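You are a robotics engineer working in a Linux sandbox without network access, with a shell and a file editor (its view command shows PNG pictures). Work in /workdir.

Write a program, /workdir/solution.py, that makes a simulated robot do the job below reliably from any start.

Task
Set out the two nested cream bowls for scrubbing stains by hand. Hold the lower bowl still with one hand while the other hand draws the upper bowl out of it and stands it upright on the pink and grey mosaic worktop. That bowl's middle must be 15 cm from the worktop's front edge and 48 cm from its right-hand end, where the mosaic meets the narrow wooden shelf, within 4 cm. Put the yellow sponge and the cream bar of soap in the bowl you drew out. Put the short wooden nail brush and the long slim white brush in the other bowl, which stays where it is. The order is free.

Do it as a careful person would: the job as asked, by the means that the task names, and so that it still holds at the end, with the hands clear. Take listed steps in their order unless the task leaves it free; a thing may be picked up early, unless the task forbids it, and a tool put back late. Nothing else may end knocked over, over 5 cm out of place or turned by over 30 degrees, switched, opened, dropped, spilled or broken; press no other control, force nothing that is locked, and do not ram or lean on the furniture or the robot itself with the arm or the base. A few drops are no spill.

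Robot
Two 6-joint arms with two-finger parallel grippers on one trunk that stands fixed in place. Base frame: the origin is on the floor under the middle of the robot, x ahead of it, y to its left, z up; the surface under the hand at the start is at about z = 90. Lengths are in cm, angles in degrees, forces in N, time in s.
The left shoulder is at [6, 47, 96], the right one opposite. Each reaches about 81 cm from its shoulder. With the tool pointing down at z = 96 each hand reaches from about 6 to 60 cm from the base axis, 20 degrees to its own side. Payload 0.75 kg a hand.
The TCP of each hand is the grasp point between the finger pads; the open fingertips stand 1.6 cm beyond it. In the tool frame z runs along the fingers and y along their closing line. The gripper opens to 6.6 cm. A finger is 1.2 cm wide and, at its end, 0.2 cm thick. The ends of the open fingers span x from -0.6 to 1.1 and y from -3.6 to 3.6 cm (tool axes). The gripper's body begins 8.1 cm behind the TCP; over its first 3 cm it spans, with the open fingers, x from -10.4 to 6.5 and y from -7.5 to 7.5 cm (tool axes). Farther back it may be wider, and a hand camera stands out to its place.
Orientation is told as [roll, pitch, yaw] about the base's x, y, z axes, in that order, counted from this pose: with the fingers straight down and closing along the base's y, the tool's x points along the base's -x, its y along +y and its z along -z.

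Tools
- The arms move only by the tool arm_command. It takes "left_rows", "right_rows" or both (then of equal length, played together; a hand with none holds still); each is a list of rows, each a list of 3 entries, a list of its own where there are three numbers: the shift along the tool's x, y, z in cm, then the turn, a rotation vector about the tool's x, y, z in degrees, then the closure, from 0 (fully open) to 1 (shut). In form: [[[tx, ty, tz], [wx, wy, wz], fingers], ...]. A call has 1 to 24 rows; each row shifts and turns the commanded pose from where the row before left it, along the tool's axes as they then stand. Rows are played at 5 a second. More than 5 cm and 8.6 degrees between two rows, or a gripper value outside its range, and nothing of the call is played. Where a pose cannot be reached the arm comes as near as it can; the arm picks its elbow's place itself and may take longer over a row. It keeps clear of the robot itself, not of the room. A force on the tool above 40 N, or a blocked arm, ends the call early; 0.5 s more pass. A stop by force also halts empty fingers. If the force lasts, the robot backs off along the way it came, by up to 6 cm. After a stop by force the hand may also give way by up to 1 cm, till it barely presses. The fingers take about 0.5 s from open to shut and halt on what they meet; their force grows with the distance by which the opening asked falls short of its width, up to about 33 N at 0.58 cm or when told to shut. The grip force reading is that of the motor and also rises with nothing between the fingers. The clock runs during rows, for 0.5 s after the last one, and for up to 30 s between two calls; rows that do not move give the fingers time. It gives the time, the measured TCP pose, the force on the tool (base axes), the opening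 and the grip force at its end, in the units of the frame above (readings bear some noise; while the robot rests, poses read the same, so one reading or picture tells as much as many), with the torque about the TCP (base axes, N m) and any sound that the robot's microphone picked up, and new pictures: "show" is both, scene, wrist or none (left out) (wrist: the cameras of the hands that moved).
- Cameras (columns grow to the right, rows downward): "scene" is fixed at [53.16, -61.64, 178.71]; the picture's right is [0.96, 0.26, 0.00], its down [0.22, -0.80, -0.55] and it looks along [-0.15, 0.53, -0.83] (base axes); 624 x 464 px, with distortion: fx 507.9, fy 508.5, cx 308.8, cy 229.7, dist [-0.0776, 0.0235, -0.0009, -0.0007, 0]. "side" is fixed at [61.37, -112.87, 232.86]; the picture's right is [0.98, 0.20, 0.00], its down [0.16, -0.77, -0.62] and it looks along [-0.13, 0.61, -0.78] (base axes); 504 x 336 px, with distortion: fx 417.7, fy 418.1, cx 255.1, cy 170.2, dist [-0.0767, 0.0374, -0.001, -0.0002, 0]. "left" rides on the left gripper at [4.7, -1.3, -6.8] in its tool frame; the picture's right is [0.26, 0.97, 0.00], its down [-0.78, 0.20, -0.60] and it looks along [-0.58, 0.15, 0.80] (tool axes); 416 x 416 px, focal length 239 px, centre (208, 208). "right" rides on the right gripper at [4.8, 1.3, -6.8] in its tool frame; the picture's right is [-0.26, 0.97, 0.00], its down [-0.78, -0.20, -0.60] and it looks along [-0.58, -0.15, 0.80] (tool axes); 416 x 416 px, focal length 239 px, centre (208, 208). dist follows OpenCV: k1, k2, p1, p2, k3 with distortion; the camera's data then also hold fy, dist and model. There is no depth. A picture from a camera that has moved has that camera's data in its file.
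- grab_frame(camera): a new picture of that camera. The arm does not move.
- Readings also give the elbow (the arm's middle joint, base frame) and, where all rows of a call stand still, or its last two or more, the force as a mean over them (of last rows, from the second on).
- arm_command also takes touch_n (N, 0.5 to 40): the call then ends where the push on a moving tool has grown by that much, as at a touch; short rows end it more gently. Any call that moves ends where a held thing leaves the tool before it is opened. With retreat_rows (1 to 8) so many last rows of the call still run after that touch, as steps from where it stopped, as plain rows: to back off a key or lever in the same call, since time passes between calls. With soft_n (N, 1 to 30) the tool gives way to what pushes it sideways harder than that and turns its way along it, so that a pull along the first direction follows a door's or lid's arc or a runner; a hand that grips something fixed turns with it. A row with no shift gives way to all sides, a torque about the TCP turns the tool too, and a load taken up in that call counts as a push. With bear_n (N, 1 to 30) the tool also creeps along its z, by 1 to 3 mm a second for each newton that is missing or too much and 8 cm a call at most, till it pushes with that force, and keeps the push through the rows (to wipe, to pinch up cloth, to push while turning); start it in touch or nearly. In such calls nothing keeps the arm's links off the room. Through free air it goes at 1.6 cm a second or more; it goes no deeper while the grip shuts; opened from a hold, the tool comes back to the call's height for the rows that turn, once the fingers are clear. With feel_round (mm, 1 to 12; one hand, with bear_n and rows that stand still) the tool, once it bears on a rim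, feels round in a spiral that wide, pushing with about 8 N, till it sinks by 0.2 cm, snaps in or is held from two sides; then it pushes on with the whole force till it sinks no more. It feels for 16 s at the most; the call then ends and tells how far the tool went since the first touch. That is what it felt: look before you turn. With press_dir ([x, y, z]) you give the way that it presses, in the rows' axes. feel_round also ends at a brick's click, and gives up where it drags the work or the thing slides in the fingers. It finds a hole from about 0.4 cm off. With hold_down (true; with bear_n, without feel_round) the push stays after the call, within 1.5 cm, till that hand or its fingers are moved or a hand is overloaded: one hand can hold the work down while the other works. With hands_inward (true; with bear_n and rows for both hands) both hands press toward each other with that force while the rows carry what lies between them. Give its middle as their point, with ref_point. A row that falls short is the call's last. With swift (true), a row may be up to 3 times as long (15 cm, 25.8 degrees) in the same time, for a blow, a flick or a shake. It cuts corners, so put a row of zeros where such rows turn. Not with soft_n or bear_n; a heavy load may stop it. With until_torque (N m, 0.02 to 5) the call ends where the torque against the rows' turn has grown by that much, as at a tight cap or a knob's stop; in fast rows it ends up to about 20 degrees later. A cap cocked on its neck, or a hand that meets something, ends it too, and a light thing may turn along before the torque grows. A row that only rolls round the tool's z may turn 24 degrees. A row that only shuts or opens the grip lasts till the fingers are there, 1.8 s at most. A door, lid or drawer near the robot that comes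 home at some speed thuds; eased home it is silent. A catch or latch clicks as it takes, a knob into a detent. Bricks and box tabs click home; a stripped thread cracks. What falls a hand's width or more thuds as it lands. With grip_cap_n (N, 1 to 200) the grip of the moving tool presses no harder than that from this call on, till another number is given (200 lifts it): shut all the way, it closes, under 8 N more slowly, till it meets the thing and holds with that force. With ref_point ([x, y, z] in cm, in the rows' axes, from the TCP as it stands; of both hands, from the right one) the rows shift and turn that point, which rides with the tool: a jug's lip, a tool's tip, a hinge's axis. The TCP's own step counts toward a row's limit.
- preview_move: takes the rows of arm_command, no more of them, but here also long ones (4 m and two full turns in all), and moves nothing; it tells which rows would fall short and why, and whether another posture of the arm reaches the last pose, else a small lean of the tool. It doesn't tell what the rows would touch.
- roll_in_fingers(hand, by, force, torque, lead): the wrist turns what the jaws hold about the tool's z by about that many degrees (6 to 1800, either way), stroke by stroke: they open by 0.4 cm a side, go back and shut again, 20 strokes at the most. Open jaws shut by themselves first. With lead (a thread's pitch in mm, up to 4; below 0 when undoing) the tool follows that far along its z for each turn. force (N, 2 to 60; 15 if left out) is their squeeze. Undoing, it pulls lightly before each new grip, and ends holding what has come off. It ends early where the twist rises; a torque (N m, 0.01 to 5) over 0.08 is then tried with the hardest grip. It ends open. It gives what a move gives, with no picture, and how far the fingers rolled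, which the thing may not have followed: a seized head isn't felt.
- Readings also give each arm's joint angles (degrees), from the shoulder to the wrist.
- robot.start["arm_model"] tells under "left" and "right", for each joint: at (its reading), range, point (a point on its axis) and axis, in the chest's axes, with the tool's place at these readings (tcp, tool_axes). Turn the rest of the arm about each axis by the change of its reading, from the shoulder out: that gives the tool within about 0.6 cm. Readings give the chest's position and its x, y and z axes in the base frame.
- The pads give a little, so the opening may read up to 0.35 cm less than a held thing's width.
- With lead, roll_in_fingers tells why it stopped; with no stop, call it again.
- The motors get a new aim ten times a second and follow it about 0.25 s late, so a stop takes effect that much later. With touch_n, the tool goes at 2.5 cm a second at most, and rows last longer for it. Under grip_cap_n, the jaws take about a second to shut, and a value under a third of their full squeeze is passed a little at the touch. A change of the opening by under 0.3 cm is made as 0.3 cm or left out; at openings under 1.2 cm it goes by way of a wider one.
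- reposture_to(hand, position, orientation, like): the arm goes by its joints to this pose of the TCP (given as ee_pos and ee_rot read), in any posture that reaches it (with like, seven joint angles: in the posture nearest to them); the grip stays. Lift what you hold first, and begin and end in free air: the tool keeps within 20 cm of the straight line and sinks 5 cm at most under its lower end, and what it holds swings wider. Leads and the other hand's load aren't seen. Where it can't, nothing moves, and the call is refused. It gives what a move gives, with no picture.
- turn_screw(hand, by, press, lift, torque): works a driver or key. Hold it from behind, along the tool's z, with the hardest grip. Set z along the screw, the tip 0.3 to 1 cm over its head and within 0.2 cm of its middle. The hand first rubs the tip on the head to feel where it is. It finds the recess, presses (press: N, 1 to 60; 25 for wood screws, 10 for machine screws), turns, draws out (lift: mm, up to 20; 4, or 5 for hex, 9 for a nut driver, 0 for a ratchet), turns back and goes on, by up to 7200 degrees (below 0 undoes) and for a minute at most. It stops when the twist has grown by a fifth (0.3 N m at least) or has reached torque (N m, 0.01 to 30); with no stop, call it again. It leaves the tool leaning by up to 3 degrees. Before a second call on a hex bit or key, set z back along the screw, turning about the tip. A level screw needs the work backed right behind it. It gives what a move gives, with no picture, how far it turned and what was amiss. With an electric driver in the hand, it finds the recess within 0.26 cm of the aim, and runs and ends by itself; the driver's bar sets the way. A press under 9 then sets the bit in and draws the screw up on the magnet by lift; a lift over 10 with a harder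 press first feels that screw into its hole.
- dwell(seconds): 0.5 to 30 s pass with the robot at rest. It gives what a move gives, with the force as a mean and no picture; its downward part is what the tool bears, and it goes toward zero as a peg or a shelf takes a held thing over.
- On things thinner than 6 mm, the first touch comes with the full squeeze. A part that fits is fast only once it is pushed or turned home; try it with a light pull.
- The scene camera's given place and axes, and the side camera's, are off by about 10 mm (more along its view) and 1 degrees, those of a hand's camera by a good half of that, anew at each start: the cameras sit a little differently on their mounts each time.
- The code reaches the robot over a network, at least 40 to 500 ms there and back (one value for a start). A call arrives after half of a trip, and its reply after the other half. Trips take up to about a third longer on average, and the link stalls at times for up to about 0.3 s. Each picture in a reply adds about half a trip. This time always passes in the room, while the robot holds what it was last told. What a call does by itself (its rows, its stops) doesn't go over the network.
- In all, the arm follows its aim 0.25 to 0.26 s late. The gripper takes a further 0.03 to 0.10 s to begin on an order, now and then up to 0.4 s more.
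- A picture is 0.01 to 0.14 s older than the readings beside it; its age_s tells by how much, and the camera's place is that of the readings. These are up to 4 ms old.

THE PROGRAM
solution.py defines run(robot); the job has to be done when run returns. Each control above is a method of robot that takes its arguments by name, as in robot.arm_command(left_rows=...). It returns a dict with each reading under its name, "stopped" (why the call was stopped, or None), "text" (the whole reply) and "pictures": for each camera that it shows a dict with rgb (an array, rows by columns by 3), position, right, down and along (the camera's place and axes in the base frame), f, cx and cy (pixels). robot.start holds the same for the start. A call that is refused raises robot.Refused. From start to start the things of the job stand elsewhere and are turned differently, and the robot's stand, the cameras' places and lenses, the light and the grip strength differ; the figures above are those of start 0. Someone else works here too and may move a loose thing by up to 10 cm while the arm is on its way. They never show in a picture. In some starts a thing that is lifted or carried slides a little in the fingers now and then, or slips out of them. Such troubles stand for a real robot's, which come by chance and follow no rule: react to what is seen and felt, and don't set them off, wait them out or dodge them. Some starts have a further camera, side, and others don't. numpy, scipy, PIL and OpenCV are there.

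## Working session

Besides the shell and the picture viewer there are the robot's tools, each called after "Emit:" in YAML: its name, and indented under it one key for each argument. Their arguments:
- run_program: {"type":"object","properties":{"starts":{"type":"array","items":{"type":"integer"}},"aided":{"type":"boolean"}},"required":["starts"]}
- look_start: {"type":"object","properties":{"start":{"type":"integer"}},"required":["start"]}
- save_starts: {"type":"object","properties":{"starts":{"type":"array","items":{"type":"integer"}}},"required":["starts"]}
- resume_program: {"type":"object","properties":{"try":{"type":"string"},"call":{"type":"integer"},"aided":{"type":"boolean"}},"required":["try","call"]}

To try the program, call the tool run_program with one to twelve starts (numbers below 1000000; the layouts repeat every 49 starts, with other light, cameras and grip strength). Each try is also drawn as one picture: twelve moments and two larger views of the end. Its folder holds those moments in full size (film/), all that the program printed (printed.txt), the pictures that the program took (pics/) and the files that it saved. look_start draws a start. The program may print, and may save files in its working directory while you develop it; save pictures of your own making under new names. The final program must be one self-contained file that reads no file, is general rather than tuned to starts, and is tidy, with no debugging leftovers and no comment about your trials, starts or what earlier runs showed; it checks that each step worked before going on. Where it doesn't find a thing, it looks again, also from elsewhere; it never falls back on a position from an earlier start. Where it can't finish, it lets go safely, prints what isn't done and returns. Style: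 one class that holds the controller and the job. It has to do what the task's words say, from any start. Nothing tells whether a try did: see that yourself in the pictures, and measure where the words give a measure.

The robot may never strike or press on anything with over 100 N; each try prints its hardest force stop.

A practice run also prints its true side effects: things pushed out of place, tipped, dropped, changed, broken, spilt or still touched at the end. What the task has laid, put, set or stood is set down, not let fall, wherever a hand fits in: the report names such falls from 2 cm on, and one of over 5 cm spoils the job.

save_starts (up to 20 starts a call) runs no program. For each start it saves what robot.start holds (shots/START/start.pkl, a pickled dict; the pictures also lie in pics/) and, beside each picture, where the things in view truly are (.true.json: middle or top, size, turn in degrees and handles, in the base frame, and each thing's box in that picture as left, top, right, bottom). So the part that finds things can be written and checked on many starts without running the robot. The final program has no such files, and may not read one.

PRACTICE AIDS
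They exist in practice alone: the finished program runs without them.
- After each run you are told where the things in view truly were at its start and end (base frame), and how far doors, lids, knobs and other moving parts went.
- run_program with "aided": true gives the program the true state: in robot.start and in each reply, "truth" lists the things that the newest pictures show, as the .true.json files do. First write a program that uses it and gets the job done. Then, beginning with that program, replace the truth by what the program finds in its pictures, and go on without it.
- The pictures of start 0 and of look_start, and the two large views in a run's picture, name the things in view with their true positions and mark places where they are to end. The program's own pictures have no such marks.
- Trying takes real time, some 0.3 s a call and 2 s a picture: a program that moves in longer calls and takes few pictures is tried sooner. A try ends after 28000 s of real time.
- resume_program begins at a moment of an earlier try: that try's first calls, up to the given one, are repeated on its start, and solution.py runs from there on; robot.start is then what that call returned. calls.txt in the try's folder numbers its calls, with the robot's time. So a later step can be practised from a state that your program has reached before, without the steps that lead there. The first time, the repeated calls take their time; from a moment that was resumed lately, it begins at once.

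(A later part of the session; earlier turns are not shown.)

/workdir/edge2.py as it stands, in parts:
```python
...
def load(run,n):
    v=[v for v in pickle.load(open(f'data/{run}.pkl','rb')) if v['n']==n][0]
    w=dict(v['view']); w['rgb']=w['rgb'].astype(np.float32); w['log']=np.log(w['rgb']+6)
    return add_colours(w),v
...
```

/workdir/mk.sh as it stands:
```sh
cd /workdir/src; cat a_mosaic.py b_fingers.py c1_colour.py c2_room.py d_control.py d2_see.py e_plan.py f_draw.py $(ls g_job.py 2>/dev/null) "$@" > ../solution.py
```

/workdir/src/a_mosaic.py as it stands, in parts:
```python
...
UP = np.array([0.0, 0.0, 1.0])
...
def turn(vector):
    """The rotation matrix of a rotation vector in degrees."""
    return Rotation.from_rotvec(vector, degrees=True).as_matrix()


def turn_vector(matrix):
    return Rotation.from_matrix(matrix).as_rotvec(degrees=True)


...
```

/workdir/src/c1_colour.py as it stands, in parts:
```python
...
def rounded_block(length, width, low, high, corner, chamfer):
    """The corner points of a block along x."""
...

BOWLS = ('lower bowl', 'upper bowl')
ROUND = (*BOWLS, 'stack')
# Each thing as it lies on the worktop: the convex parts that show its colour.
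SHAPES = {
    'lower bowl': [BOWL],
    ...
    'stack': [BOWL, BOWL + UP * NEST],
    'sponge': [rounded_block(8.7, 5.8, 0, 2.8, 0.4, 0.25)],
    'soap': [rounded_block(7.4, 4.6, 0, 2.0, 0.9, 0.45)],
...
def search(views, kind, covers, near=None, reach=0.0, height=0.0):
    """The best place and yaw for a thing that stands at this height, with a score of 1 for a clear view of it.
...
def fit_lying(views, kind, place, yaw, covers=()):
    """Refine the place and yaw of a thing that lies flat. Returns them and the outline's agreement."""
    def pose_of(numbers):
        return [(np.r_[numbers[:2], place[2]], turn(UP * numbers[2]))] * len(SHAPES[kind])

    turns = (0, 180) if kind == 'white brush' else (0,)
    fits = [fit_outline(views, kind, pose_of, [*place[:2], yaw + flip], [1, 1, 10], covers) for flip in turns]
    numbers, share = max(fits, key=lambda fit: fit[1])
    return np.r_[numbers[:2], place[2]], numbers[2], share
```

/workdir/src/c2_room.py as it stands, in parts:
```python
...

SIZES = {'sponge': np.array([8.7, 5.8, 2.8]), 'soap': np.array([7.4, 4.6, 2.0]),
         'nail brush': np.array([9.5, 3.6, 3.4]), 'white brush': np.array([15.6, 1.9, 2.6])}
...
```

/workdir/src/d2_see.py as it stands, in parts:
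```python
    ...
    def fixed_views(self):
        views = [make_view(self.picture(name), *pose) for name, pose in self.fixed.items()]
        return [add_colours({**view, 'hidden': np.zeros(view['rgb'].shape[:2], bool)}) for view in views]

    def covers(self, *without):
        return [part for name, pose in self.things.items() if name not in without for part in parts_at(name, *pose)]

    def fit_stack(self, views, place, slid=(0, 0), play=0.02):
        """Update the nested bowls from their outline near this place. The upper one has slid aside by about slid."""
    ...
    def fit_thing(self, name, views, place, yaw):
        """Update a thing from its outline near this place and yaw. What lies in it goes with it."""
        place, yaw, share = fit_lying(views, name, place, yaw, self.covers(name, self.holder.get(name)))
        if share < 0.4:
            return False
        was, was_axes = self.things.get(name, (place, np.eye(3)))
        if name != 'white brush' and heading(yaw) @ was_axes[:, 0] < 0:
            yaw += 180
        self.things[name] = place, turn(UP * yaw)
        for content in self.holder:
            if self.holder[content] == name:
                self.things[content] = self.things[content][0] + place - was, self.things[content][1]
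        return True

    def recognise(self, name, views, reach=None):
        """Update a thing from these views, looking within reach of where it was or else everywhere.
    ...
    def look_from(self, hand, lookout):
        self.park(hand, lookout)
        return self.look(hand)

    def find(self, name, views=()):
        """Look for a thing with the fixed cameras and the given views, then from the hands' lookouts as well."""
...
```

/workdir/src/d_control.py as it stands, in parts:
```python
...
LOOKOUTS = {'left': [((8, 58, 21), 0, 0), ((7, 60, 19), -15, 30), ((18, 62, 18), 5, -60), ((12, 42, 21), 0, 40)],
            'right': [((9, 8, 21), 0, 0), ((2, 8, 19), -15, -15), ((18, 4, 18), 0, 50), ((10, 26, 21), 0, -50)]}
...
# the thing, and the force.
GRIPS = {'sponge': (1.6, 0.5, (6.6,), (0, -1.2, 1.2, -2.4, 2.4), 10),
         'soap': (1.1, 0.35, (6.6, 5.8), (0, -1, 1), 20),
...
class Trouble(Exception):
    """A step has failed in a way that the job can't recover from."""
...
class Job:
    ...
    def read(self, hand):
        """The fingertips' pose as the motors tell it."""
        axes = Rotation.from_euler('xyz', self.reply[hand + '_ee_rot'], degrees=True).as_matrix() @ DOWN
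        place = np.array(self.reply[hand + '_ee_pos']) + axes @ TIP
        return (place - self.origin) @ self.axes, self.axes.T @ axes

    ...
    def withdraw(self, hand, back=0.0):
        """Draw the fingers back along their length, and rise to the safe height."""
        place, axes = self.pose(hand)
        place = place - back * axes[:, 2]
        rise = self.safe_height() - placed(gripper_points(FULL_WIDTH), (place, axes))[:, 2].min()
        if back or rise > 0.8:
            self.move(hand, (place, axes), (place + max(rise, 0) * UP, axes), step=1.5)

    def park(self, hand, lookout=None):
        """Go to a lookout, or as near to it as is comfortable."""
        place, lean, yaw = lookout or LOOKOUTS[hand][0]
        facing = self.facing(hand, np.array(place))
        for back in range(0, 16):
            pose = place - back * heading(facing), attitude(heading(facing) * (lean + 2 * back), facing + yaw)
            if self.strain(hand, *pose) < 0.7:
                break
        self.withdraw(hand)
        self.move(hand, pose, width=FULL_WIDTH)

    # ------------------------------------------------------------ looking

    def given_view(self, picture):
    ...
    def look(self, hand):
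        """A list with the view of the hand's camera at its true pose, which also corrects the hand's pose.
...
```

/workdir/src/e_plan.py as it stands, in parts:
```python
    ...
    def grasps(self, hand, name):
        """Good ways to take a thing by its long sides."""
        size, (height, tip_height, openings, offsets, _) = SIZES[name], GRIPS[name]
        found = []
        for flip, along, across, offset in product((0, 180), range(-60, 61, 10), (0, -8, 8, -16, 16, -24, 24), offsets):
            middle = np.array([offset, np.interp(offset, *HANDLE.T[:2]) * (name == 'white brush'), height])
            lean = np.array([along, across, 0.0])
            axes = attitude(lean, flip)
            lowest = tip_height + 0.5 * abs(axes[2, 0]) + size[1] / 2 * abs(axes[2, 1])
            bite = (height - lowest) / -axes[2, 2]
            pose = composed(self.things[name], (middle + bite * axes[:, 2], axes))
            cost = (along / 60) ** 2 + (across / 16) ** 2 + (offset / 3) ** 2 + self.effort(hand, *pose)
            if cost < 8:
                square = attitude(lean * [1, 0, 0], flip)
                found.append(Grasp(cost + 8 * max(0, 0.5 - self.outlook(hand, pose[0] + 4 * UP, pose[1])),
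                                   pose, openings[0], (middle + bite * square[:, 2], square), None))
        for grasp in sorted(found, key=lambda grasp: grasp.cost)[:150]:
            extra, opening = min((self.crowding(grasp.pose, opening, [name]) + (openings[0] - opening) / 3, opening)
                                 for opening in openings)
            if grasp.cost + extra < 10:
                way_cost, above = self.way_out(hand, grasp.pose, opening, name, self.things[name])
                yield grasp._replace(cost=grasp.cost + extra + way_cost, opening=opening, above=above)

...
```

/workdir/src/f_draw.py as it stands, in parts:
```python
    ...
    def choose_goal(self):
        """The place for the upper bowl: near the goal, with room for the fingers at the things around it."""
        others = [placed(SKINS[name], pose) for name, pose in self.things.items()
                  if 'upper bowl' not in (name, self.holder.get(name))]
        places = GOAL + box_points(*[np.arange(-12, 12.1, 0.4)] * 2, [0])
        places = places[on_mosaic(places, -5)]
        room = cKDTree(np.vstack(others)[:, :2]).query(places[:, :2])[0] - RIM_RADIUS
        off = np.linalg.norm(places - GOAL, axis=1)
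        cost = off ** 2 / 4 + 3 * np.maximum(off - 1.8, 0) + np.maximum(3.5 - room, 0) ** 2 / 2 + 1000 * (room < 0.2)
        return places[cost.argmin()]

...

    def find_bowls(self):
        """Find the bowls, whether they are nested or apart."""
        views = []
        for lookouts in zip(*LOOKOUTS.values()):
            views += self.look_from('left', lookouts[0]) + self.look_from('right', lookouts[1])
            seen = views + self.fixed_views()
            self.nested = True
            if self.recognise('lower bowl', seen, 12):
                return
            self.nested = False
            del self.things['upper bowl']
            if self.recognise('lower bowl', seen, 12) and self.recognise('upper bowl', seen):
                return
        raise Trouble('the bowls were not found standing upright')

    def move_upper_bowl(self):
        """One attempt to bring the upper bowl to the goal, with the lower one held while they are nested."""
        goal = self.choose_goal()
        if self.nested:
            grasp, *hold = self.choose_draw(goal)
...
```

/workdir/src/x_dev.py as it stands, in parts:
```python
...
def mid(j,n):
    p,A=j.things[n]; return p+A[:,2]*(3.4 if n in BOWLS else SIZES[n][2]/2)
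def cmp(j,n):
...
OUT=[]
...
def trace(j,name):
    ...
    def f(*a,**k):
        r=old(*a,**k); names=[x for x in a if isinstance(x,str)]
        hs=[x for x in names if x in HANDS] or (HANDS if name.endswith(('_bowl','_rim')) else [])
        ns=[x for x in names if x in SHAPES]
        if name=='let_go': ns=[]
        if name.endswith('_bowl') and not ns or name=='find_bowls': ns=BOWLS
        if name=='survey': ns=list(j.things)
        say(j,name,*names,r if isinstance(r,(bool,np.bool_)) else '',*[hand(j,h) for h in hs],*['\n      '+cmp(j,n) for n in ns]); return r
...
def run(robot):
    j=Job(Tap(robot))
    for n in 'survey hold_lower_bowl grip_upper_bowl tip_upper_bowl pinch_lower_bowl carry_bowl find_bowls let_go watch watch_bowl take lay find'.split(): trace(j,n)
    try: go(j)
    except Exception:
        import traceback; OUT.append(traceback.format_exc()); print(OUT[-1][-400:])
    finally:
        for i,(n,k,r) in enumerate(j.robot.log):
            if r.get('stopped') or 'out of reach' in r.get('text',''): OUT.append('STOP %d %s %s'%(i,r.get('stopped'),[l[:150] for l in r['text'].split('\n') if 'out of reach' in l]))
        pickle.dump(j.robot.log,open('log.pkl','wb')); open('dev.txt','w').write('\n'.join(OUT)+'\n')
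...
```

View /workdir/v/c.png

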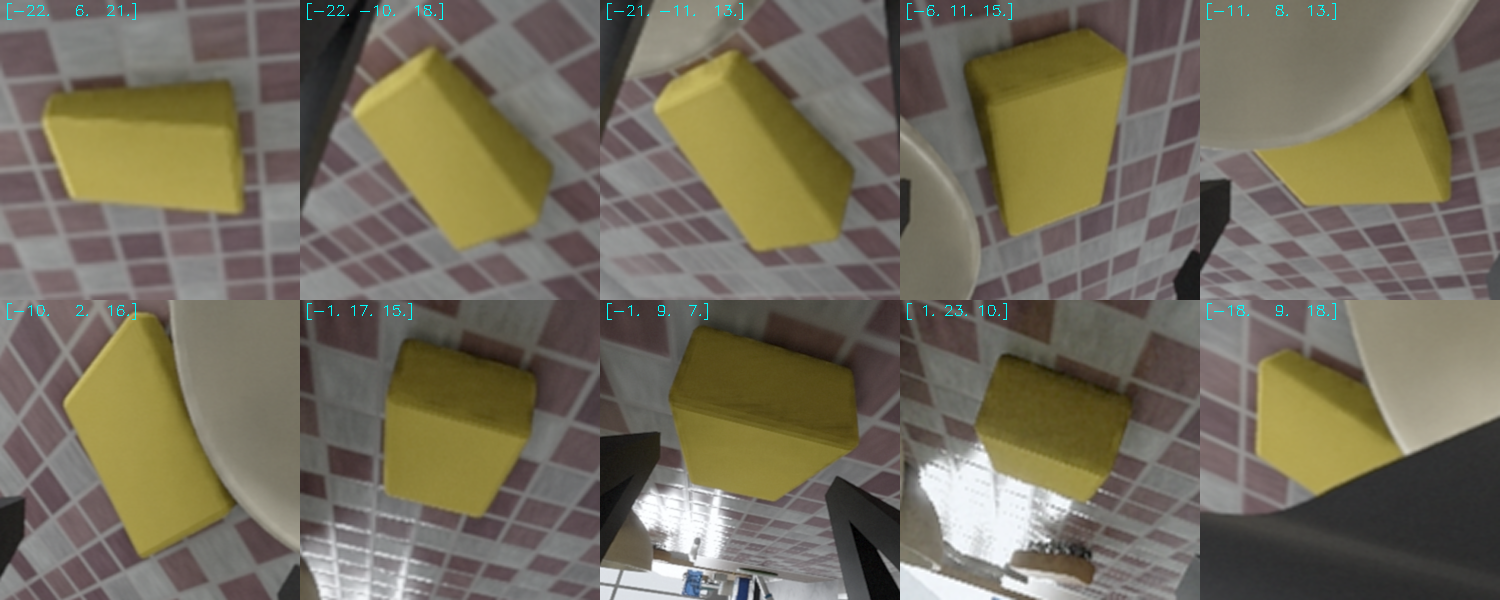

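```bash
cd /workdir && cat > ed.py <<'E'
def sub(f,a,b,n=1):
    s=open('/workdir/src/'+f).read(); assert s.count(a)==n,(f,a,s.count(a)); open('/workdir/src/'+f,'w').write(s.replace(a,b))
def method(f,name,new):
    """Replace a method or function by name."""
    import re
    s=open('/workdir/src/'+f).read(); m=re.search(r'^( *)def %s\(.*?(?=^\1(?:def |# ---|@|class |[A-Z])|\Z)'%name,s,re.S|re.M); assert m,name
    tail=m.group(0)[len(m.group(0).rstrip('\n')):]
    open('/workdir/src/'+f,'w').write(s[:m.start()]+(new.strip('\n')+tail if new.strip() else '')+s[m.end():])
E
python - <<'E'
from ed import *
sub('c1_colour.py',"""    'sponge': [rounded_block(8.7, 5.8, 0, 2.8, 0.4, 0.25)],""","""    'sponge': [WEDGE],""")
sub('c1_colour.py',"""
BOWLS = (""","""# The sponge is thicker toward x.
WEDGE = rounded_block(9.2, 5.95, 0, 2.8, 0.3, 0.2)
WEDGE[:, 2] *= 1 + 0.074 * WEDGE[:, 0]

BOWLS = (""")
sub('c1_colour.py',"ROUND = (*BOWLS, 'stack')\n","ROUND = (*BOWLS, 'stack')\nLOPSIDED = ('sponge', 'white brush')\n")
sub('c1_colour.py',"turns = (0, 180) if kind == 'white brush' else (0,)","turns = (0, 180) if kind in LOPSIDED else (0,)")
sub('c2_room.py',"np.array([8.7, 5.8, 2.8])","np.array([9.2, 5.95, 3.5])")
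sub('d2_see.py',"if name != 'white brush' and heading","if name not in LOPSIDED and heading")
sub('d_control.py',"(6.6,), (0, -1.2, 1.2, -2.4, 2.4), 10)","(6.6,), (0.6, -0.6, 1.8, -1.8, 3.0), 10)")
sub('e_plan.py',"(offset / 3) ** 2","((offset - offsets[0]) / 3) ** 2")
sub('f_draw.py',"np.maximum(3.5 - room, 0) ** 2 / 2","np.maximum(5.5 - room, 0) ** 2 / 2")
method('f_draw.py','find_bowls','''
    def find_bowls(self):
        """Find the bowls, whether they are apart or nested."""
        views, lower = [], self.things['lower bowl']
        for left, right in zip(*LOOKOUTS.values()):
            views += self.look_from('left', left) + self.look_from('right', right)
            seen = views + self.fixed_views()
            self.things.pop('upper bowl', None)
            self.things['lower bowl'], self.nested = lower, False
            _, place, _ = search(seen, 'lower bowl', self.covers(*BOWLS), lower[0], 12)
            alone, stacked = (fit_lying(seen, kind, place, 0, self.covers(*BOWLS))[2] for kind in ('lower bowl', 'stack'))
            if stacked > alone:
                self.nested = True
                if self.fit_stack(seen, place):
                    return
            elif self.fit_thing('lower bowl', seen, place, 0) and self.recognise('upper bowl', seen):
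                return
        raise Trouble('the bowls were not found standing upright')
''')
sub('g_job.py',"""            self.withdraw(hand)
            place, axes = self.things[name]
            self.things[name] = place * [1, 1, 0], turn(UP * turn_vector(axes)[2])
            self.find(name, self.look(hand))
""","""            self.withdraw(hand)
            if self.things[name][0][2]:
                self.find(name, self.look(hand))
""")
sub('x_dev.py',"p,A=j.things[n]; return p+A[:,2]*(3.4 if n in BOWLS else SIZES[n][2]/2)","p,A=j.things[n]; return p+A@[.8,0,1.4] if n=='sponge' else p+A[:,2]*(3.4 if n in BOWLS else SIZES[n][2]/2)")
sub('x_dev.py',"OUT.append(traceback.format_exc()); print(OUT[-1][-400:])","OUT.append(''.join(l for l in traceback.format_exc().splitlines(True) if not l.startswith('    ') and ', in f' not in l)); print(OUT[-1][-150:])")
E
sed -i 's/^if len(sys.argv)>2: GLARE.*//' det1.py; python det1.py both | grep -v white; sh mk.sh x_dev.py
```

```text
0 sponge score 1.30 share 0.87 doubt 0.00 [-0.86  0.01] -1 [28.  46.5]
1 sponge score 1.23 share 0.96 doubt 0.00 [-0.97 -0.01] 0 [28.  46.5]
2 sponge score 1.32 share 0.97 doubt 0.00 [-0.84 -0.03] 0 [28.  46.5]
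3 sponge score 1.32 share 0.92 doubt 0.00 [-0.85  0.04] 1 [28.  46.5]
5 sponge score 1.31 share 0.83 doubt 0.00 [-0.81  0.07] 0 [28.  46.5]
6 sponge score 1.30 share 0.95 doubt 0.00 [-0.83  0.03] 0 [28.  46.5]
8 sponge score 1.31 share 0.89 doubt 0.00 [-0.87  0.05] 1 [28.  46.5]
9 sponge score 0.86 share 0.74 doubt 0.00 [ 1.54 -0.06] -5 [28.  46.5]
12 sponge score 1.32 share 0.99 doubt 0.00 [-0.84  0.05] 0 [28.  46.5]
13 sponge score 1.21 share 0.94 doubt 0.00 [-0.95 -0.01] 1 [28.  46.5]
14 sponge score 1.32 share 0.91 doubt 0.00 [-0.89  0.  ] 0 [28.  46.5]
17 sponge score 1.27 share 0.90 doubt 0.00 [-0.92 -0.04] 0 [28.  46.5]
21 sponge score 1.14 share 0.98 doubt 0.00 [-0.91  0.  ] 1 [28.  46.5]
23 sponge score 1.28 share 0.94 doubt 0.00 [-0.85 -0.03] 0 [28.  46.5]
25 sponge score 1.25 share 0.86 doubt 0.00 [-0.93 -0.04] 0 [28.  46.5]
27 sponge score 1.32 share 0.85 doubt 0.00 [-0.85  0.05] 0 [28.  46.5]
30 sponge score 1.29 share 0.97 doubt 0.00 [-0.81 -0.  ] 0 [28.  46.5]
35 sponge score 1.18 share 0.91 doubt 0.00 [-0.87 -0.06] 1 [28.  46.5]
36 sponge score 1.20 share 0.95 doubt 0.00 [-0.94 -0.02] 1 [28.  46.5]
36 soap score 1.15 share 0.49 doubt 0.00 [ 0.07 -0.77] 35 [ 9.8 64. ]
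37 sponge score 1.20 share 0.93 doubt 0.00 [-0.93  0.  ] -1 [28.  46.5]
39 sponge score 1.23 share 0.91 doubt 0.00 [-0.93 -0.02] 1 [28.  46.5]
21.564642667770386
stack [0.7  0.97 1.05 1.19 1.24] [0.55 0.71 0.79 0.9  0.95] [0. 0. 0. 0. 0.] [-0.15 -0.03  0.09  0.13  0.19] [-0.12 -0.06 -0.02  0.02  0.06] [0. 0. 0. 0. 0.]
sponge [0.26 1.18 1.3  1.33 1.33] [0.68 0.86 0.92 0.97 0.99] [0. 0. 0. 0. 0.] [-0.97 -0.93 -0.8  -0.71  1.54] [-0.06 -0.04  0.    0.05  0.07] [-4.76 -0.36  0.14  0.97  1.16]
soap [0.84 1.11 1.3  1.38 1.39] [0.49 0.65 0.78 0.89 0.97] [0. 0. 0. 0. 0.] [-0.36 -0.13 -0.01  0.13  0.27] [-0.77 -0.24 -0.01  0.11  0.21] [-3.55 -2.26  0.49  3.59 35.1 ]
nail brush [0.83 0.92 1.13 1.26 1.33] [0.75 0.81 0.87 0.95 0.99] [0. 0. 0. 0. 0.] [-0.28 -0.15  0.04  0.16  0.19] [-0.18 -0.11 -0.01  0.12  0.21] [-1.44 -0.86  0.11  1.38  3.58]
```

Emit:
run_program:
  starts: [0,4]
  aided: true

```text
start 0: the program ran to its end; ended at 367 s after 257 calls; force stops 0; side effects: none; picture: runs/015_start0/film.png
truly, at the start (base frame, cm): cereal bowl middle [37.7, -6.0, 93.4], turned -90.0 degrees; cereal bowl middle [37.7, -6.0, 95.9], turned -108.0 degrees; mosaic worktop top [49.0, -1.0, 90.0], turned -90.0 degrees; nail brush middle [38.6, -30.1, 91.7], turned 24.0 degrees; stain brush middle [47.8, -24.6, 91.3], turned 177.0 degrees; sponge middle [51.0, 11.5, 91.4]; soap bar middle [34.7, 30.9, 91.0], turned 67.0 degrees; tap spout middle [70.5, 54.1, 114.8], turned to 0.0 degrees (shut 0.0, open 40.0)
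truly, at the end (base frame, cm): cereal bowl middle [37.7, -6.0, 93.4], turned -90.0 degrees; cereal bowl middle [36.4, 13.6, 93.4], turned -109.0 degrees; mosaic worktop top [49.0, -1.0, 90.0], turned -90.0 degrees; nail brush middle [37.5, -6.5, 93.6], turned 162.0 degrees; stain brush middle [47.8, -24.6, 91.3], turned 177.0 degrees; sponge middle [37.1, 13.9, 95.3]; soap bar middle [36.5, 13.6, 92.8], turned 105.0 degrees; soap box lid middle [65.5, -46.2, 90.4], turned -90.0 degrees
truly, parts that move: tap spout turns from 0 (shut) to 40 (open) degrees: 0 at the start, 0 to 0 on the way, 0 at the end
1604, in go
  File "solution.py", line 1545, in work
  File "solution.py", line 1524, in bring
<run_path>.Trouble: the white brush could not be moved

start 4: the program ran to its end; ended at 338 s after 252 calls; force stops 0; side effects: none; picture: runs/015_start4/film.png
truly, at the start (base frame, cm): cereal bowl middle [42.4, -11.0, 93.4], turned -90.0 degrees; cereal bowl middle [42.4, -11.0, 95.9], turned -108.0 degrees; mosaic worktop top [54.0, -6.0, 90.0], turned -90.0 degrees; nail brush middle [58.6, -17.5, 91.7], turned -134.0 degrees; stain brush middle [49.3, -35.0, 91.3], turned -109.0 degrees; sponge middle [56.0, 6.5, 91.4]; soap bar middle [47.1, 24.2, 91.0], turned 59.0 degrees
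truly, at the end (base frame, cm): cereal bowl middle [42.5, -9.9, 93.4], turned -88.0 degrees; cereal bowl middle [41.6, 8.8, 93.4], turned -107.0 degrees; mosaic worktop top [54.0, -6.0, 90.0], turned -90.0 degrees; nail brush middle [58.6, -17.5, 91.7], turned -134.0 degrees; stain brush middle [49.3, -35.0, 91.3], turned -109.0 degrees; sponge middle [58.0, 4.2, 91.4]; soap bar middle [41.6, 8.7, 92.8], turned 90.0 degrees; ashtray middle [79.2, 29.9, 91.8], turned -90.0 degrees
truly, parts that move: tap spout turns from 0 (shut) to 40 (open) degrees: 0 at the start, 0 to 0 on the way, 0 at the end
line 1604, in go
  File "solution.py", line 1545, in work
  File "solution.py", line 1524, in bring
<run_path>.Trouble: the sponge could not be moved
```

```bash
cd /workdir && cat > dv.sh <<'E'
# dv.sh RUN [from-pattern]
awk -v p="$2" 'p==""||$0~p{on=1} on' runs/$1/dev.txt | tr -s ' ' | sed -z 's/ \n / | /g; s/\n / | /g; s/lean \[0. 0.\]//g; s/ -\?0\. \]/]/g' | cut -c1-${3:-230}
E
sh dv.sh 015_start0 'watch left sponge'; sh dv.sh 015_start4 'hold_lower'
```

```text
111 154s watch left sponge True l [29.29 51.13 9.86] lag [-0.13 0.02 -0.03] w 6.60 | sponge true [28. 46.5 1.4] t0 err [ 0.17 0.06] 0
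116 159s watch left sponge True l [28.3 48.06 4.07] lag [0.21 0.24 0.19] w 6.60 | sponge true [28. 46.5 1.4] t0 err [ 0.09 0.05] 0
124 175s take left sponge True l [29.06 51.18 9.33] lag [-0.17 -0.07 -0.61] w 3.11 | sponge true [29.1 51.6 9.5] t0 err [ 0.04 -0.01 0.09] -2
126 178s watch_bowl left upper bowl True l [13.6 48.67 9.59] lag [ 0.12 -0.07 -0.23] w 3.06 | upper true [13.4 48.6 3.4] t0 err [-0.11 0.] 
136 190s let_go left l [13.58 48.77 4.27] lag [ 0.07 0.14 -0.11] w 6.49
137 192s lay left sponge upper bowl True l [13.64 48.83 9.35] lag [ 0.06 0.06 -0.59] w 6.49 | sponge true [14.1 48.9 5.3] t0 err [ 0.08 0.1 -0.28] -60 | upper true [13.4 48.6 3.4] t0 err [-0.11 0.] 
143 199s watch right nail brush True r [12.5 3.8 9.58] lag [-0.04 0.11 -0.11] w 6.57 | nail brush true [15.6 4.9 1.7] t0 err [-0.11 -0.05] 0
148 204s watch right nail brush True r [15.25 4.82 4.43] lag [-0.07 -0.01 0.17] w 6.17 | nail brush true [15.6 4.9 1.7] t0 err [-0.08 -0.05] 0
152 214s take right nail brush True r [15.28 4.65 9.75] lag [-0.03 -0.07 -0.04] w 3.50 | nail brush true [15.6 4.8 10.7] t1 err [-0.1 -0.01 -0.24] -1
154 220s watch_bowl right lower bowl True r [14.88 27.77 10.39] lag [ 0.05 -0.27 0.56] w 3.50 | lower true [14.7 29. 3.4] t0 err [-0.01 -0.06] 
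164 233s let_go right r [14.65 28.09 2.91] lag [-0.13 -0.1 0.41] w 4.10
165 236s lay right nail brush lower bowl True r [14.92 28.22 10.1 ] lag [0.2 0.12 0.31] w 4.10 | nail brush true [14.5 28.5 3.6] t10 err [-0.05 0.39 0.03] 3 | lower true [14.7 29. 3.4] t0 err [-0.01 -0.06] 
171 249s watch right white brush True r [24.58 14.15 9.63] lag [-0.12 -0.01 0.43] w 6.60 | white brush true [24.8 10.4 1.3] t0 err [0.21 0.06] -1
185 265s find white brush | white brush true [24.8 10.4 1.3] t0 err [0.07 0.03] -0
185 265s watch right white brush False r [ 8.81 7.71 21.14] lag [-0.1 -0.18 0.1 ] w 6.60 | white brush true [24.8 10.4 1.3] t0 err [0.07 0.03] -0
185 265s take right white brush False r [ 8.81 7.71 21.14] lag [-0.1 -0.18 0.1 ] w 6.60 | white brush true [24.8 10.4 1.3] t0 err [0.07 0.03] -0
189 275s watch right white brush True r [24.7 14.34 9.65] lag [-0.12 0.17 0.44] w 6.60 | white brush true [24.8 10.4 1.3] t0 err [0.22 0.05] -1
203 291s find white brush | white brush true [24.8 10.4 1.3] t0 err [0.07 0.04] -0
203 291s watch right white brush False r [ 8.9 7.56 21.05] lag [-0.01 -0.33 -0.03] w 6.60 | white brush true [24.8 10.4 1.3] t0 err [0.07 0.04] -0
203 291s take right white brush False r [ 8.9 7.56 21.05] lag [-0.01 -0.33 -0.03] w 6.60 | white brush true [24.8 10.4 1.3] t0 err [0.07 0.04] -0
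207 300s watch right white brush True r [24.65 14.22 9.63] lag [-0.18 0.08 0.43] w 6.60 | white brush true [24.8 10.4 1.3] t0 err [0.2 0.05] -1
221 316s find white brush | white brush true [24.8 10.4 1.3] t0 err [0.06 0.03] -0
221 316s watch right white brush False r [ 9.06 7.58 20.91] lag [ 0.12 -0.29 -0.13] w 6.60 | white brush true [24.8 10.4 1.3] t0 err [0.06 0.03] -0
221 316s take right white brush False r [ 9.06 7.58 20.91] lag [ 0.12 -0.29 -0.13] w 6.60 | white brush true [24.8 10.4 1.3] t0 err [0.06 0.03] -0
227 326s find white brush | white brush true [24.8 10.4 1.3] t0 err [0.2 0.05] -1
227 326s watch right white brush False r [24.73 14.18 9.57] lag [-0.04 0.03 0.38] w 6.60 | white brush true [24.8 10.4 1.3] t0 err [0.2 0.05] -1
227 326s take right white brush False r [24.73 14.18 9.57] lag [-0.04 0.03 0.38] w 6.60 | white brush true [24.8 10.4 1.3] t0 err [0.2 0.05] -1
239 340s find white brush | white brush true [24.8 10.4 1.3] t0 err [0.16 0.02] -0
239 340s watch right white brush False r [ 9.11 7.89 20.92] lag [ 0.16 -0.07 -0.06] w 6.60 | white brush true [24.8 10.4 1.3] t0 err [0.16 0.02] -0
239 340s take right white brush False r [ 9.11 7.89 20.92] lag [ 0.16 -0.07 -0.06] w 6.60 | white brush true [24.8 10.4 1.3] t0 err [0.16 0.02] -0
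243 349s watch right white brush True r [24.8 14.16 9.6 ] lag [0.01 0.09 0.38] w 6.60 | white brush true [24.8 10.4 1.3] t0 err [0.21 0.06] -1
257 366s find white brush | white brush true [24.8 10.4 1.3] t0 err [0.07 0.03] -0
257 366s watch right white brush False r [ 9.06 7.82 21.12] lag [ 0.07 -0.09 0.06] w 6.60 | white brush true [24.8 10.4 1.3] t0 err [0.07 0.03] -0
257 366s take right white brush False r [ 9.06 7.82 21.12] lag [ 0.07 -0.09 0.06] w 6.60 | white brush true [24.8 10.4 1.3] t0 err [0.07 0.03] -0
Traceback (most recent call last): | File "solution.py", line 1597, in run | File "solution.py", line 1604, in go | File "solution.py", line 1545, in work | File "solution.py", line 1524, in bring
<run_path>.Trouble: the white brush could not be moved

31 38s hold_lower_bowl True l [ 5.27 61.59 19.1 ] lag [-0.07 0.16 0.15] w 6.60 r [13.12 21.59 6.32] lag [0.06 0.03 0.36] w 1.46 | lower true [14.4 29.2 3.4] t0 err [ 0.02 0.09]  | upper true [14.5 29.6 5.9] t0 err [ 0.08 0.18] 
37 49s watch_bowl left upper bowl True l [13.92 37.12 10.62] lag [-0.09 -0.08 -0.75] w 2.60 | upper true [14.5 29.6 5.9] t0 err [-0.05 0.04] 
47 61s grip_upper_bowl False l [15.85 36.57 8.13] lag [0.11 0.12 0.21] w 2.60 r [13.11 21.63 6.29] lag [0.05 0.08 0.32] w 1.51 | lower true [14.4 29.3 3.4] t0 err [ 0.02 -0.01]  | upper true [14.5 29.7 5.9] t0 err [-0.05 -0.06] 
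48 62s let_go left l [15.84 36.54 8.14] lag [0.1 0.09 0.22] w 2.60
50 66s let_go right r [13.1 21.64 6.29] lag [0.04 0.09 0.32] w 1.51
58 77s find_bowls | lower true [14.5 29.3 3.4] t0 err [-0.03 0.2]  | upper true [14.6 29.7 5.9] t0 err [-0.13 -0.18] 
61 83s watch_bowl right lower bowl True r [14.8 17.62 13.01] lag [-0.13 -0.01 -0.05] w 1.43 | lower true [14.5 29.3 3.4] t0 err [-0.09 0.07] 
63 85s watch_bowl right lower bowl True r [14.75 20.07 7.74] lag [0.14 0.02 0.08] w 1.43 | lower true [14.5 29.3 3.4] t0 err [-0.08 0.08] 
73 96s watch_bowl right lower bowl True r [14.4 21.44 7.06] lag [-0. -0.08 0.15] w 1.43 | lower true [14.5 29.6 3.4] t0 err [ 0.01 0.03] 
81 105s hold_lower_bowl True l [ 8.31 58.43 21.13] lag [ 0.11 -0.04 0.48] w 6.60 r [14.66 21.76 6.33] lag [ 0.09 -0.05 0.39] w 1.48 | lower true [14.5 29.6 3.4] t0 err [ 0.01 0.03]  | upper true [14.6 30. 5.9] t0 err [-0.02 0.13] 
87 116s watch_bowl left upper bowl True l [12.98 37.7 10.71] lag [-0.23 0.1 -0.36] w 2.60 | upper true [14.6 30. 5.9] t0 err [-0.06 -0.04] 
92 122s grip_upper_bowl False l [14.16 37.13 9.11] lag [ 0.23 0.15 -0.24] w 2.60 r [14.66 21.76 6.31] lag [ 0.08 -0.05 0.38] w 1.51 | lower true [14.5 29.6 3.4] t0 err [ 0.01 0.03]  | upper true [14.6 30. 5.9] t0 err [-0.06 -0.04]
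93 123s let_go left l [14.15 37.11 9.16] lag [ 0.22 0.13 -0.19] w 2.60
95 126s let_go right r [14.66 21.77 6.31] lag [ 0.08 -0.04 0.38] w 1.51
102 136s find_bowls | lower true [14.6 29.6 3.4] t0 err [-0.03 0.31]  | upper true [14.6 30. 5.9] t0 err [-0.03 -0.07] 
105 143s watch_bowl right lower bowl True r [14.75 17.9 13.26] lag [-0.34 -0.14 0.25] w 1.42 | lower true [14.6 29.6 3.4] t0 err [-0.08 0.08] 
108 146s watch_bowl right lower bowl True r [14.62 20.44 7.77] lag [ 0.09 -0.03 0.23] w 1.42 | lower true [14.6 29.6 3.4] t0 err [-0.07 0.09] 
119 158s watch_bowl right lower bowl True r [14.5 21.73 6.97] lag [-0.06 0.16 0.23] w 1.42 | lower true [14.6 29.8 3.4] t0 err [-0.02 0.] 
132 173s hold_lower_bowl True l [ 7.99 58.46 21.37] lag [-0.12 0.05 0.63] w 6.60 r [14.65 21.87 6.32] lag [-0.05 0.08 0.32] w 1.46 | lower true [14.6 29.8 3.4] t0 err [-0.02 0.]  | upper true [14.5 30.2 5.9] t0 err [ 0.15 0.1] 
137 182s watch_bowl left upper bowl True l [13.18 37.7 10.63] lag [-0.08 0.14 -1.03] w 2.60 | upper true [14.5 30.2 5.9] t0 err [-0.01 -0.04] 
147 194s grip_upper_bowl True l [14.34 37.17 7.86] lag [-0.13 0.09 -0.34] w 0.43 r [14.64 21.91 6.29] lag [-0.06 0.11 0.29] w 1.51 | lower true [14.5 29.9 3.4] t0 err [ 0.08 -0.1]  | upper true [14.5 30.3 5.9] t0 err [-0.01 -0.14]
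149 197s tip_upper_bowl l [14.26 37.38 8.02] lag [-0.22 0.09 -1.43] w 0.45 r [14.67 21.94 6.27] lag [-0.06 0.15 0.3 ] w 1.50 | lower true [14.5 30. 3.4] t0 err [ 0.08 -0.2]  | upper true [14.1 30.3 6.8] t7 err [ 0.39 -0.14 -0.9 ] 
152 202s pinch_lower_bowl True l [14.24 37.42 8.07] lag [-0.24 0.13 -1.38] w 0.45 r [14.51 23.01 6.04] lag [0.02 0.17 0.21] w 0.70 | lower true [14.5 30. 3.4] t0 err [ 0.08 -0.2]  | upper true [14.1 30.3 6.8] t7 err [ 0.39 -0.14 -
162 217s carry_bowl l [13.35 55.82 5.18] lag [ 0.42 0.46 -0.35] w 0.44 r [14.57 22.83 5.92] lag [ 0.08 -0.02 0.08] w 0.66 | lower true [14.5 30. 3.6] t3 err [ 0.08 -0.2 -0.2 ]  | upper true [13.6 48.9 3.5] t1 err [-0.15 0.05 -0.38
163 219s let_go left l [13.14 55.77 5. ] lag [ 0.21 0.4 -0.54] w 2.64
165 222s let_go right r [14.5 22.82 5.82] lag [ 0.01 -0.02 -0.01] w 1.56
172 232s find_bowls | lower true [14.5 30.1 3.4] t0 err [-0.05 -0.02]  | upper true [13.6 48.8 3.4] t0 err [-0.14 0.04] 
176 237s watch left soap True l [16.14 65.99 8.88] lag [-0.22 0.24 -0.18] w 6.60 | soap true [19.1 64.2 1. ] t0 err [0.09 0.07] 1
181 242s watch left soap True l [19.06 64.05 3.93] lag [-0.24 0.33 0.03] w 6.60 | soap true [19.1 64.2 1. ] t0 err [0.07 0.06] 0
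189 255s take left soap True l [19.24 64.13 9.04] lag [ 0.14 0.01 -0.2 ] w 4.52 | soap true [19.3 64.2 9.5] t0 err [0.13 0.09 0.1 ] -1
191 258s watch_bowl left upper bowl True l [12.97 49.11 9.27] lag [-0.12 0.29 -0.18] w 4.52 | upper true [13.6 48.8 3.4] t0 err [-0.14 -0.03] 
201 271s let_go left l [13.7 48.73 2.47] lag [0.07 0.31 0.28] w 5.13
202 273s lay left soap upper bowl True l [13.52 48.75 9.18] lag [-0.06 -0.02 -0.05] w 5.13 | soap true [13.6 48.7 2.8] t2 err [0.06 0.02 0.2 ] 0 | upper true [13.6 48.8 3.4] t0 err [-0.14 -0.03] 
208 280s watch left sponge True l [28.74 59.92 9.63] lag [ 0.18 -0.16 0.32] w 6.60 | sponge true [28. 46.5 1.4] t0 err [ 0.2 0.01] 1
213 285s watch left sponge True l [27.98 50.13 3.5 ] lag [0.07 0.35 0.16] w 6.60 | sponge true [28. 46.5 1.4] t0 err [ 0.35 0.64] -8
218 293s take left sponge False l [27.45 47.06 2.83] lag [0.28 0.16 1.39] w 6.60 | sponge true [27.6 45. 3.1] t0 err [ 1.85 0.24 -1.7 ] -8
224 298s watch left sponge False l [29.68 61.46 10.9 ] lag [-0.1 -0.05 1.34] w 6.60 | sponge true [30. 44.2 1.4] t0 err [ 0.34 0.01] -18
224 298s take left sponge False l [29.68 61.46 10.9 ] lag [-0.1 -0.05 1.34] w 6.60 | sponge true [30. 44.2 1.4] t0 err [ 0.34 0.01] -18
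228 301s watch left sponge True l [31.27 58.66 11.75] lag [-0.26 0.26 1.41] w 6.60 | sponge true [30. 44.2 1.4] t0 err [ 0.36 0.01] -19
230 306s take left sponge False l [30.2 47.04 3.85] lag [0.24 0.21 2.16] w 6.60 | sponge true [30. 44.2 1.4] t0 err [ 0.36 0.01] -19
235 311s watch left sponge True l [31.86 58.29 11.65] lag [ 0.33 -0.24 1.2 ] w 6.60 | sponge true [30. 44.2 1.4] t0 err [ 0.36 0.01] -19
237 316s take left sponge False l [30.14 47.11 3.59] lag [ 0.09 -0.03 1.94] w 6.60 | sponge true [30. 44.2 1.4] t0 err [ 0.36 0.01] -19
242 321s watch left sponge True l [31.56 58.51 11.67] lag [-0.08 0.07 1.3 ] w 6.60 | sponge true [30. 44.2 1.4] t0 err [ 0.39 -0.] -19
244 326s take left sponge False l [30.18 47.22 3.53] lag [ 0.1 -0.07 1.82] w 6.60 | sponge true [30. 44.2 1.4] t0 err [ 0.39 -0.] -19
249 330s watch left sponge True l [31.81 58.2 11.63] lag [ 0.15 -0.25 1.24] w 6.60 | sponge true [30. 44.2 1.4] t0 err [ 0.38 0.01] -19
251 336s take left sponge False l [30.05 47.09 3.68] lag [ 0.04 -0.08 1.98] w 6.60 | sponge true [30. 44.2 1.4] t0 err [ 0.38 0.01] -19
Traceback (most recent call last): | File "solution.py", line 1597, in run | File "solution.py", line 1604, in go | File "solution.py", line 1545, in work | File "solution.py", line 1524, in bring
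<run_path>.Trouble: the sponge could not be moved

STOP 219 None ['left hand out of reach, approached as far as the arm can: row 3 (row 3: the arm is stretched; short by 0.9 cm and 0.0 degrees)']
STOP 220 None ['left hand out of reach, approached as far as the arm can: row 2 (row 2: the arm is stretched; short by 0.3 cm and 0.0 degrees)']
```

```bash
cd /workdir && python replay.py 015_start0 015_start4 >/dev/null; python - <<'E'
import pickle
for r in('015_start0','015_start4'): print([(v['n'],v['hand'][0],v['view'] and v['view']['quality']) for v in pickle.load(open(f'data/{r}.pkl','rb')) if 160<v['n']<215])
E
python edge2.py 'white brush' 015_start0:169 015_start0:174; mv v/c.png v/c1.png; python edge2.py sponge 015_start4:206 015_start4:211; python -c "
import cv2,numpy as np
cv2.imwrite('v/c.png',cv2.resize(np.hstack([cv2.imread('v/c1.png'),cv2.imread('v/c.png')]),None,fx=.78,fy=.78,interpolation=cv2.INTER_AREA))"
python - <<'E'
import pickle,numpy as np
np.set_printoptions(precision=2,suppress=True,linewidth=220)
L=pickle.load(open('runs/015_start4/log.pkl','rb'))
for i in list(range(32,48))+list(range(85,93)):
    n,k,r=L[i]
    if n=='arm_command': R=np.array([x[0] for x in k['left_rows']]); print(i,len(R),R.sum(0),np.array(r['left_ee_pos']),r['left_joint angles'])
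E
```

```text
[(167, 'r', (0.94, 1082)), (169, 'r', (0.91, 213)), (174, 'r', (0.88, 104)), (180, 'l', (0.86, 1063)), (183, 'r', (0.93, 1087)), (187, 'r', (0.91, 210)), (192, 'r', (0.88, 103)), (198, 'l', (0.86, 1055)), (201, 'r', (0.94, 1093)), (205, 'r', (0.91, 209)), (210, 'r', (0.89, 106))]
[(168, 'l', (0.9, 962)), (170, 'r', (0.93, 1089)), (174, 'l', (0.83, 678)), (179, 'l', (0.83, 507)), (191, 'l', (0.63, 366)), (204, 'l', (0.9, 1021)), (206, 'l', (0.83, 444)), (211, 'l', (0.65, 50))]
015_start0:169 (0.91, 213) search (0.33838024735450745, array([24.4,  4.8,  0. ]), 88) fit (array([24.85, 10.19,  0.  ]), np.float64(266.47073880165965), np.float64(0.8962264150943396)) true [24.8 10.4  0. ] 267.0
104 105
015_start0:174 (0.88, 104) search (0.3426625728607178, array([24.4,  5.6,  0. ]), 264) fit (array([24.84,  9.83,  0.  ]), np.float64(266.7323477235988), np.float64(0.8921568627450981)) true [24.8 10.4  0. ] 267.0
103 103
015_start4:206 (0.83, 444) search (0.9472988247871399, array([28. , 47.7,  0. ]), 90) fit (array([28. , 45.9,  0. ]), np.float64(90.7498219285963), np.float64(1.0)) true [28.  46.5  0. ] 90
53 55
015_start4:211 (0.65, 50) search (0.8026869893074036, array([28.8, 47.7,  0. ]), 138) fit (array([26.59, 46.64,  0.  ]), np.float64(70.80495265743777), np.float64(0.6712328767123288)) true [28.  46.5  0. ] 90
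43 67
32 24 [-14.84  -2.28   7.07] [ 37.49   3.17 105.15] [59.6, 21.2, 0.0, 66.5, -15.5, 70.5, -85.1]
33 6 [-0.89  3.94  2.31] [ 38.66  -1.23 104.31] [62.9, 25.0, 0.0, 65.7, -24.1, 60.1, -111.5]
34 4 [0.17 0.01 3.67] [ 40.67  -2.41 101.14] [61.4, 29.9, 0.0, 63.9, -24.1, 56.7, -112.1]
35 2 [ 0.89  0.   -1.58] [ 40.85  -2.41 100.97] [61.2, 29.9, 0.0, 64.3, -23.9, 56.0, -112.7]
36 2 [ 0.17  0.01 -0.4 ] [ 40.72  -2.2  101.42] [61.1, 28.9, 0.0, 65.1, -23.8, 55.6, -112.1]
38 3 [-0.75 -0.56  3.78] [41.95 -2.59 99.76] [60.3, 31.7, 0.0, 63.6, -24.1, 54.5, -111.4]
39 2 [-0.58 -0.57  0.62] [41.96 -2.34 98.92] [60.2, 31.8, 0.0, 65.0, -24.4, 53.6, -111.2]
40 2 [ 0.6   0.61 -0.56] [42.12 -2.34 99.07] [60.1, 31.8, 0.0, 64.9, -25.0, 53.5, -111.1]
41 2 [ 0.08  0.27 -0.33] [42.26 -2.58 99.83] [60.2, 31.7, 0.0, 63.7, -24.9, 53.9, -110.7]
42 2 [-0.8  -0.52  0.39] [41.87 -2.41 99.1 ] [60.3, 31.8, 0.0, 64.6, -24.5, 54.1, -110.8]
43 2 [0.48 0.4  0.82] [42.11 -2.86 99.08] [60.3, 32.5, 0.0, 63.7, -24.4, 53.5, -111.2]
44 2 [ 0.08 -0.29  0.62] [42.63 -2.88 98.82] [59.8, 33.0, 0.0, 63.5, -24.4, 52.7, -111.4]
45 2 [-0.39 -0.34  0.27] [42.63 -2.82 98.54] [59.7, 33.2, 0.0, 63.5, -24.1, 52.8, -111.7]
46 2 [-0.1  -0.15 -0.17] [42.67 -2.53 98.19] [59.7, 33.2, 0.0, 64.0, -24.7, 53.0, -111.1]
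47 2 [ 0.47  0.68 -0.62] [42.64 -2.77 98.93] [59.8, 33.2, 0.0, 62.7, -24.3, 53.9, -111.5]
85 2 [ 0.72  0.65 -1.61] [ 39.98  -2.02 102.37] [59.1, 30.9, 0.0, 57.0, -12.6, 65.2, -110.6]
86 2 [-1.03 -1.11  2.27] [ 39.85  -1.79 101.79] [59.0, 30.9, 0.0, 57.8, -12.5, 65.3, -110.5]
88 3 [-0.04 -0.27  2.8 ] [40.89 -2.23 99.38] [58.5, 33.6, 0.0, 57.9, -13.0, 62.9, -109.8]
89 2 [ 0.72  0.7  -2.01] [41.   -2.39 99.25] [58.5, 33.6, 0.0, 58.4, -13.2, 61.8, -109.1]
90 2 [ 0.29  0.41 -0.7 ] [41.13 -2.37 99.95] [58.5, 33.2, 0.0, 57.9, -13.6, 61.9, -109.1]
91 2 [-0.88 -0.85  1.28] [40.86 -2.16 99.29] [58.5, 33.2, 0.0, 58.9, -13.3, 62.1, -109.4]
92 2 [ 0.17  0.47 -0.07] [ 41.01  -2.36 100.18] [58.5, 33.1, 0.0, 57.5, -13.3, 62.6, -109.4]
```

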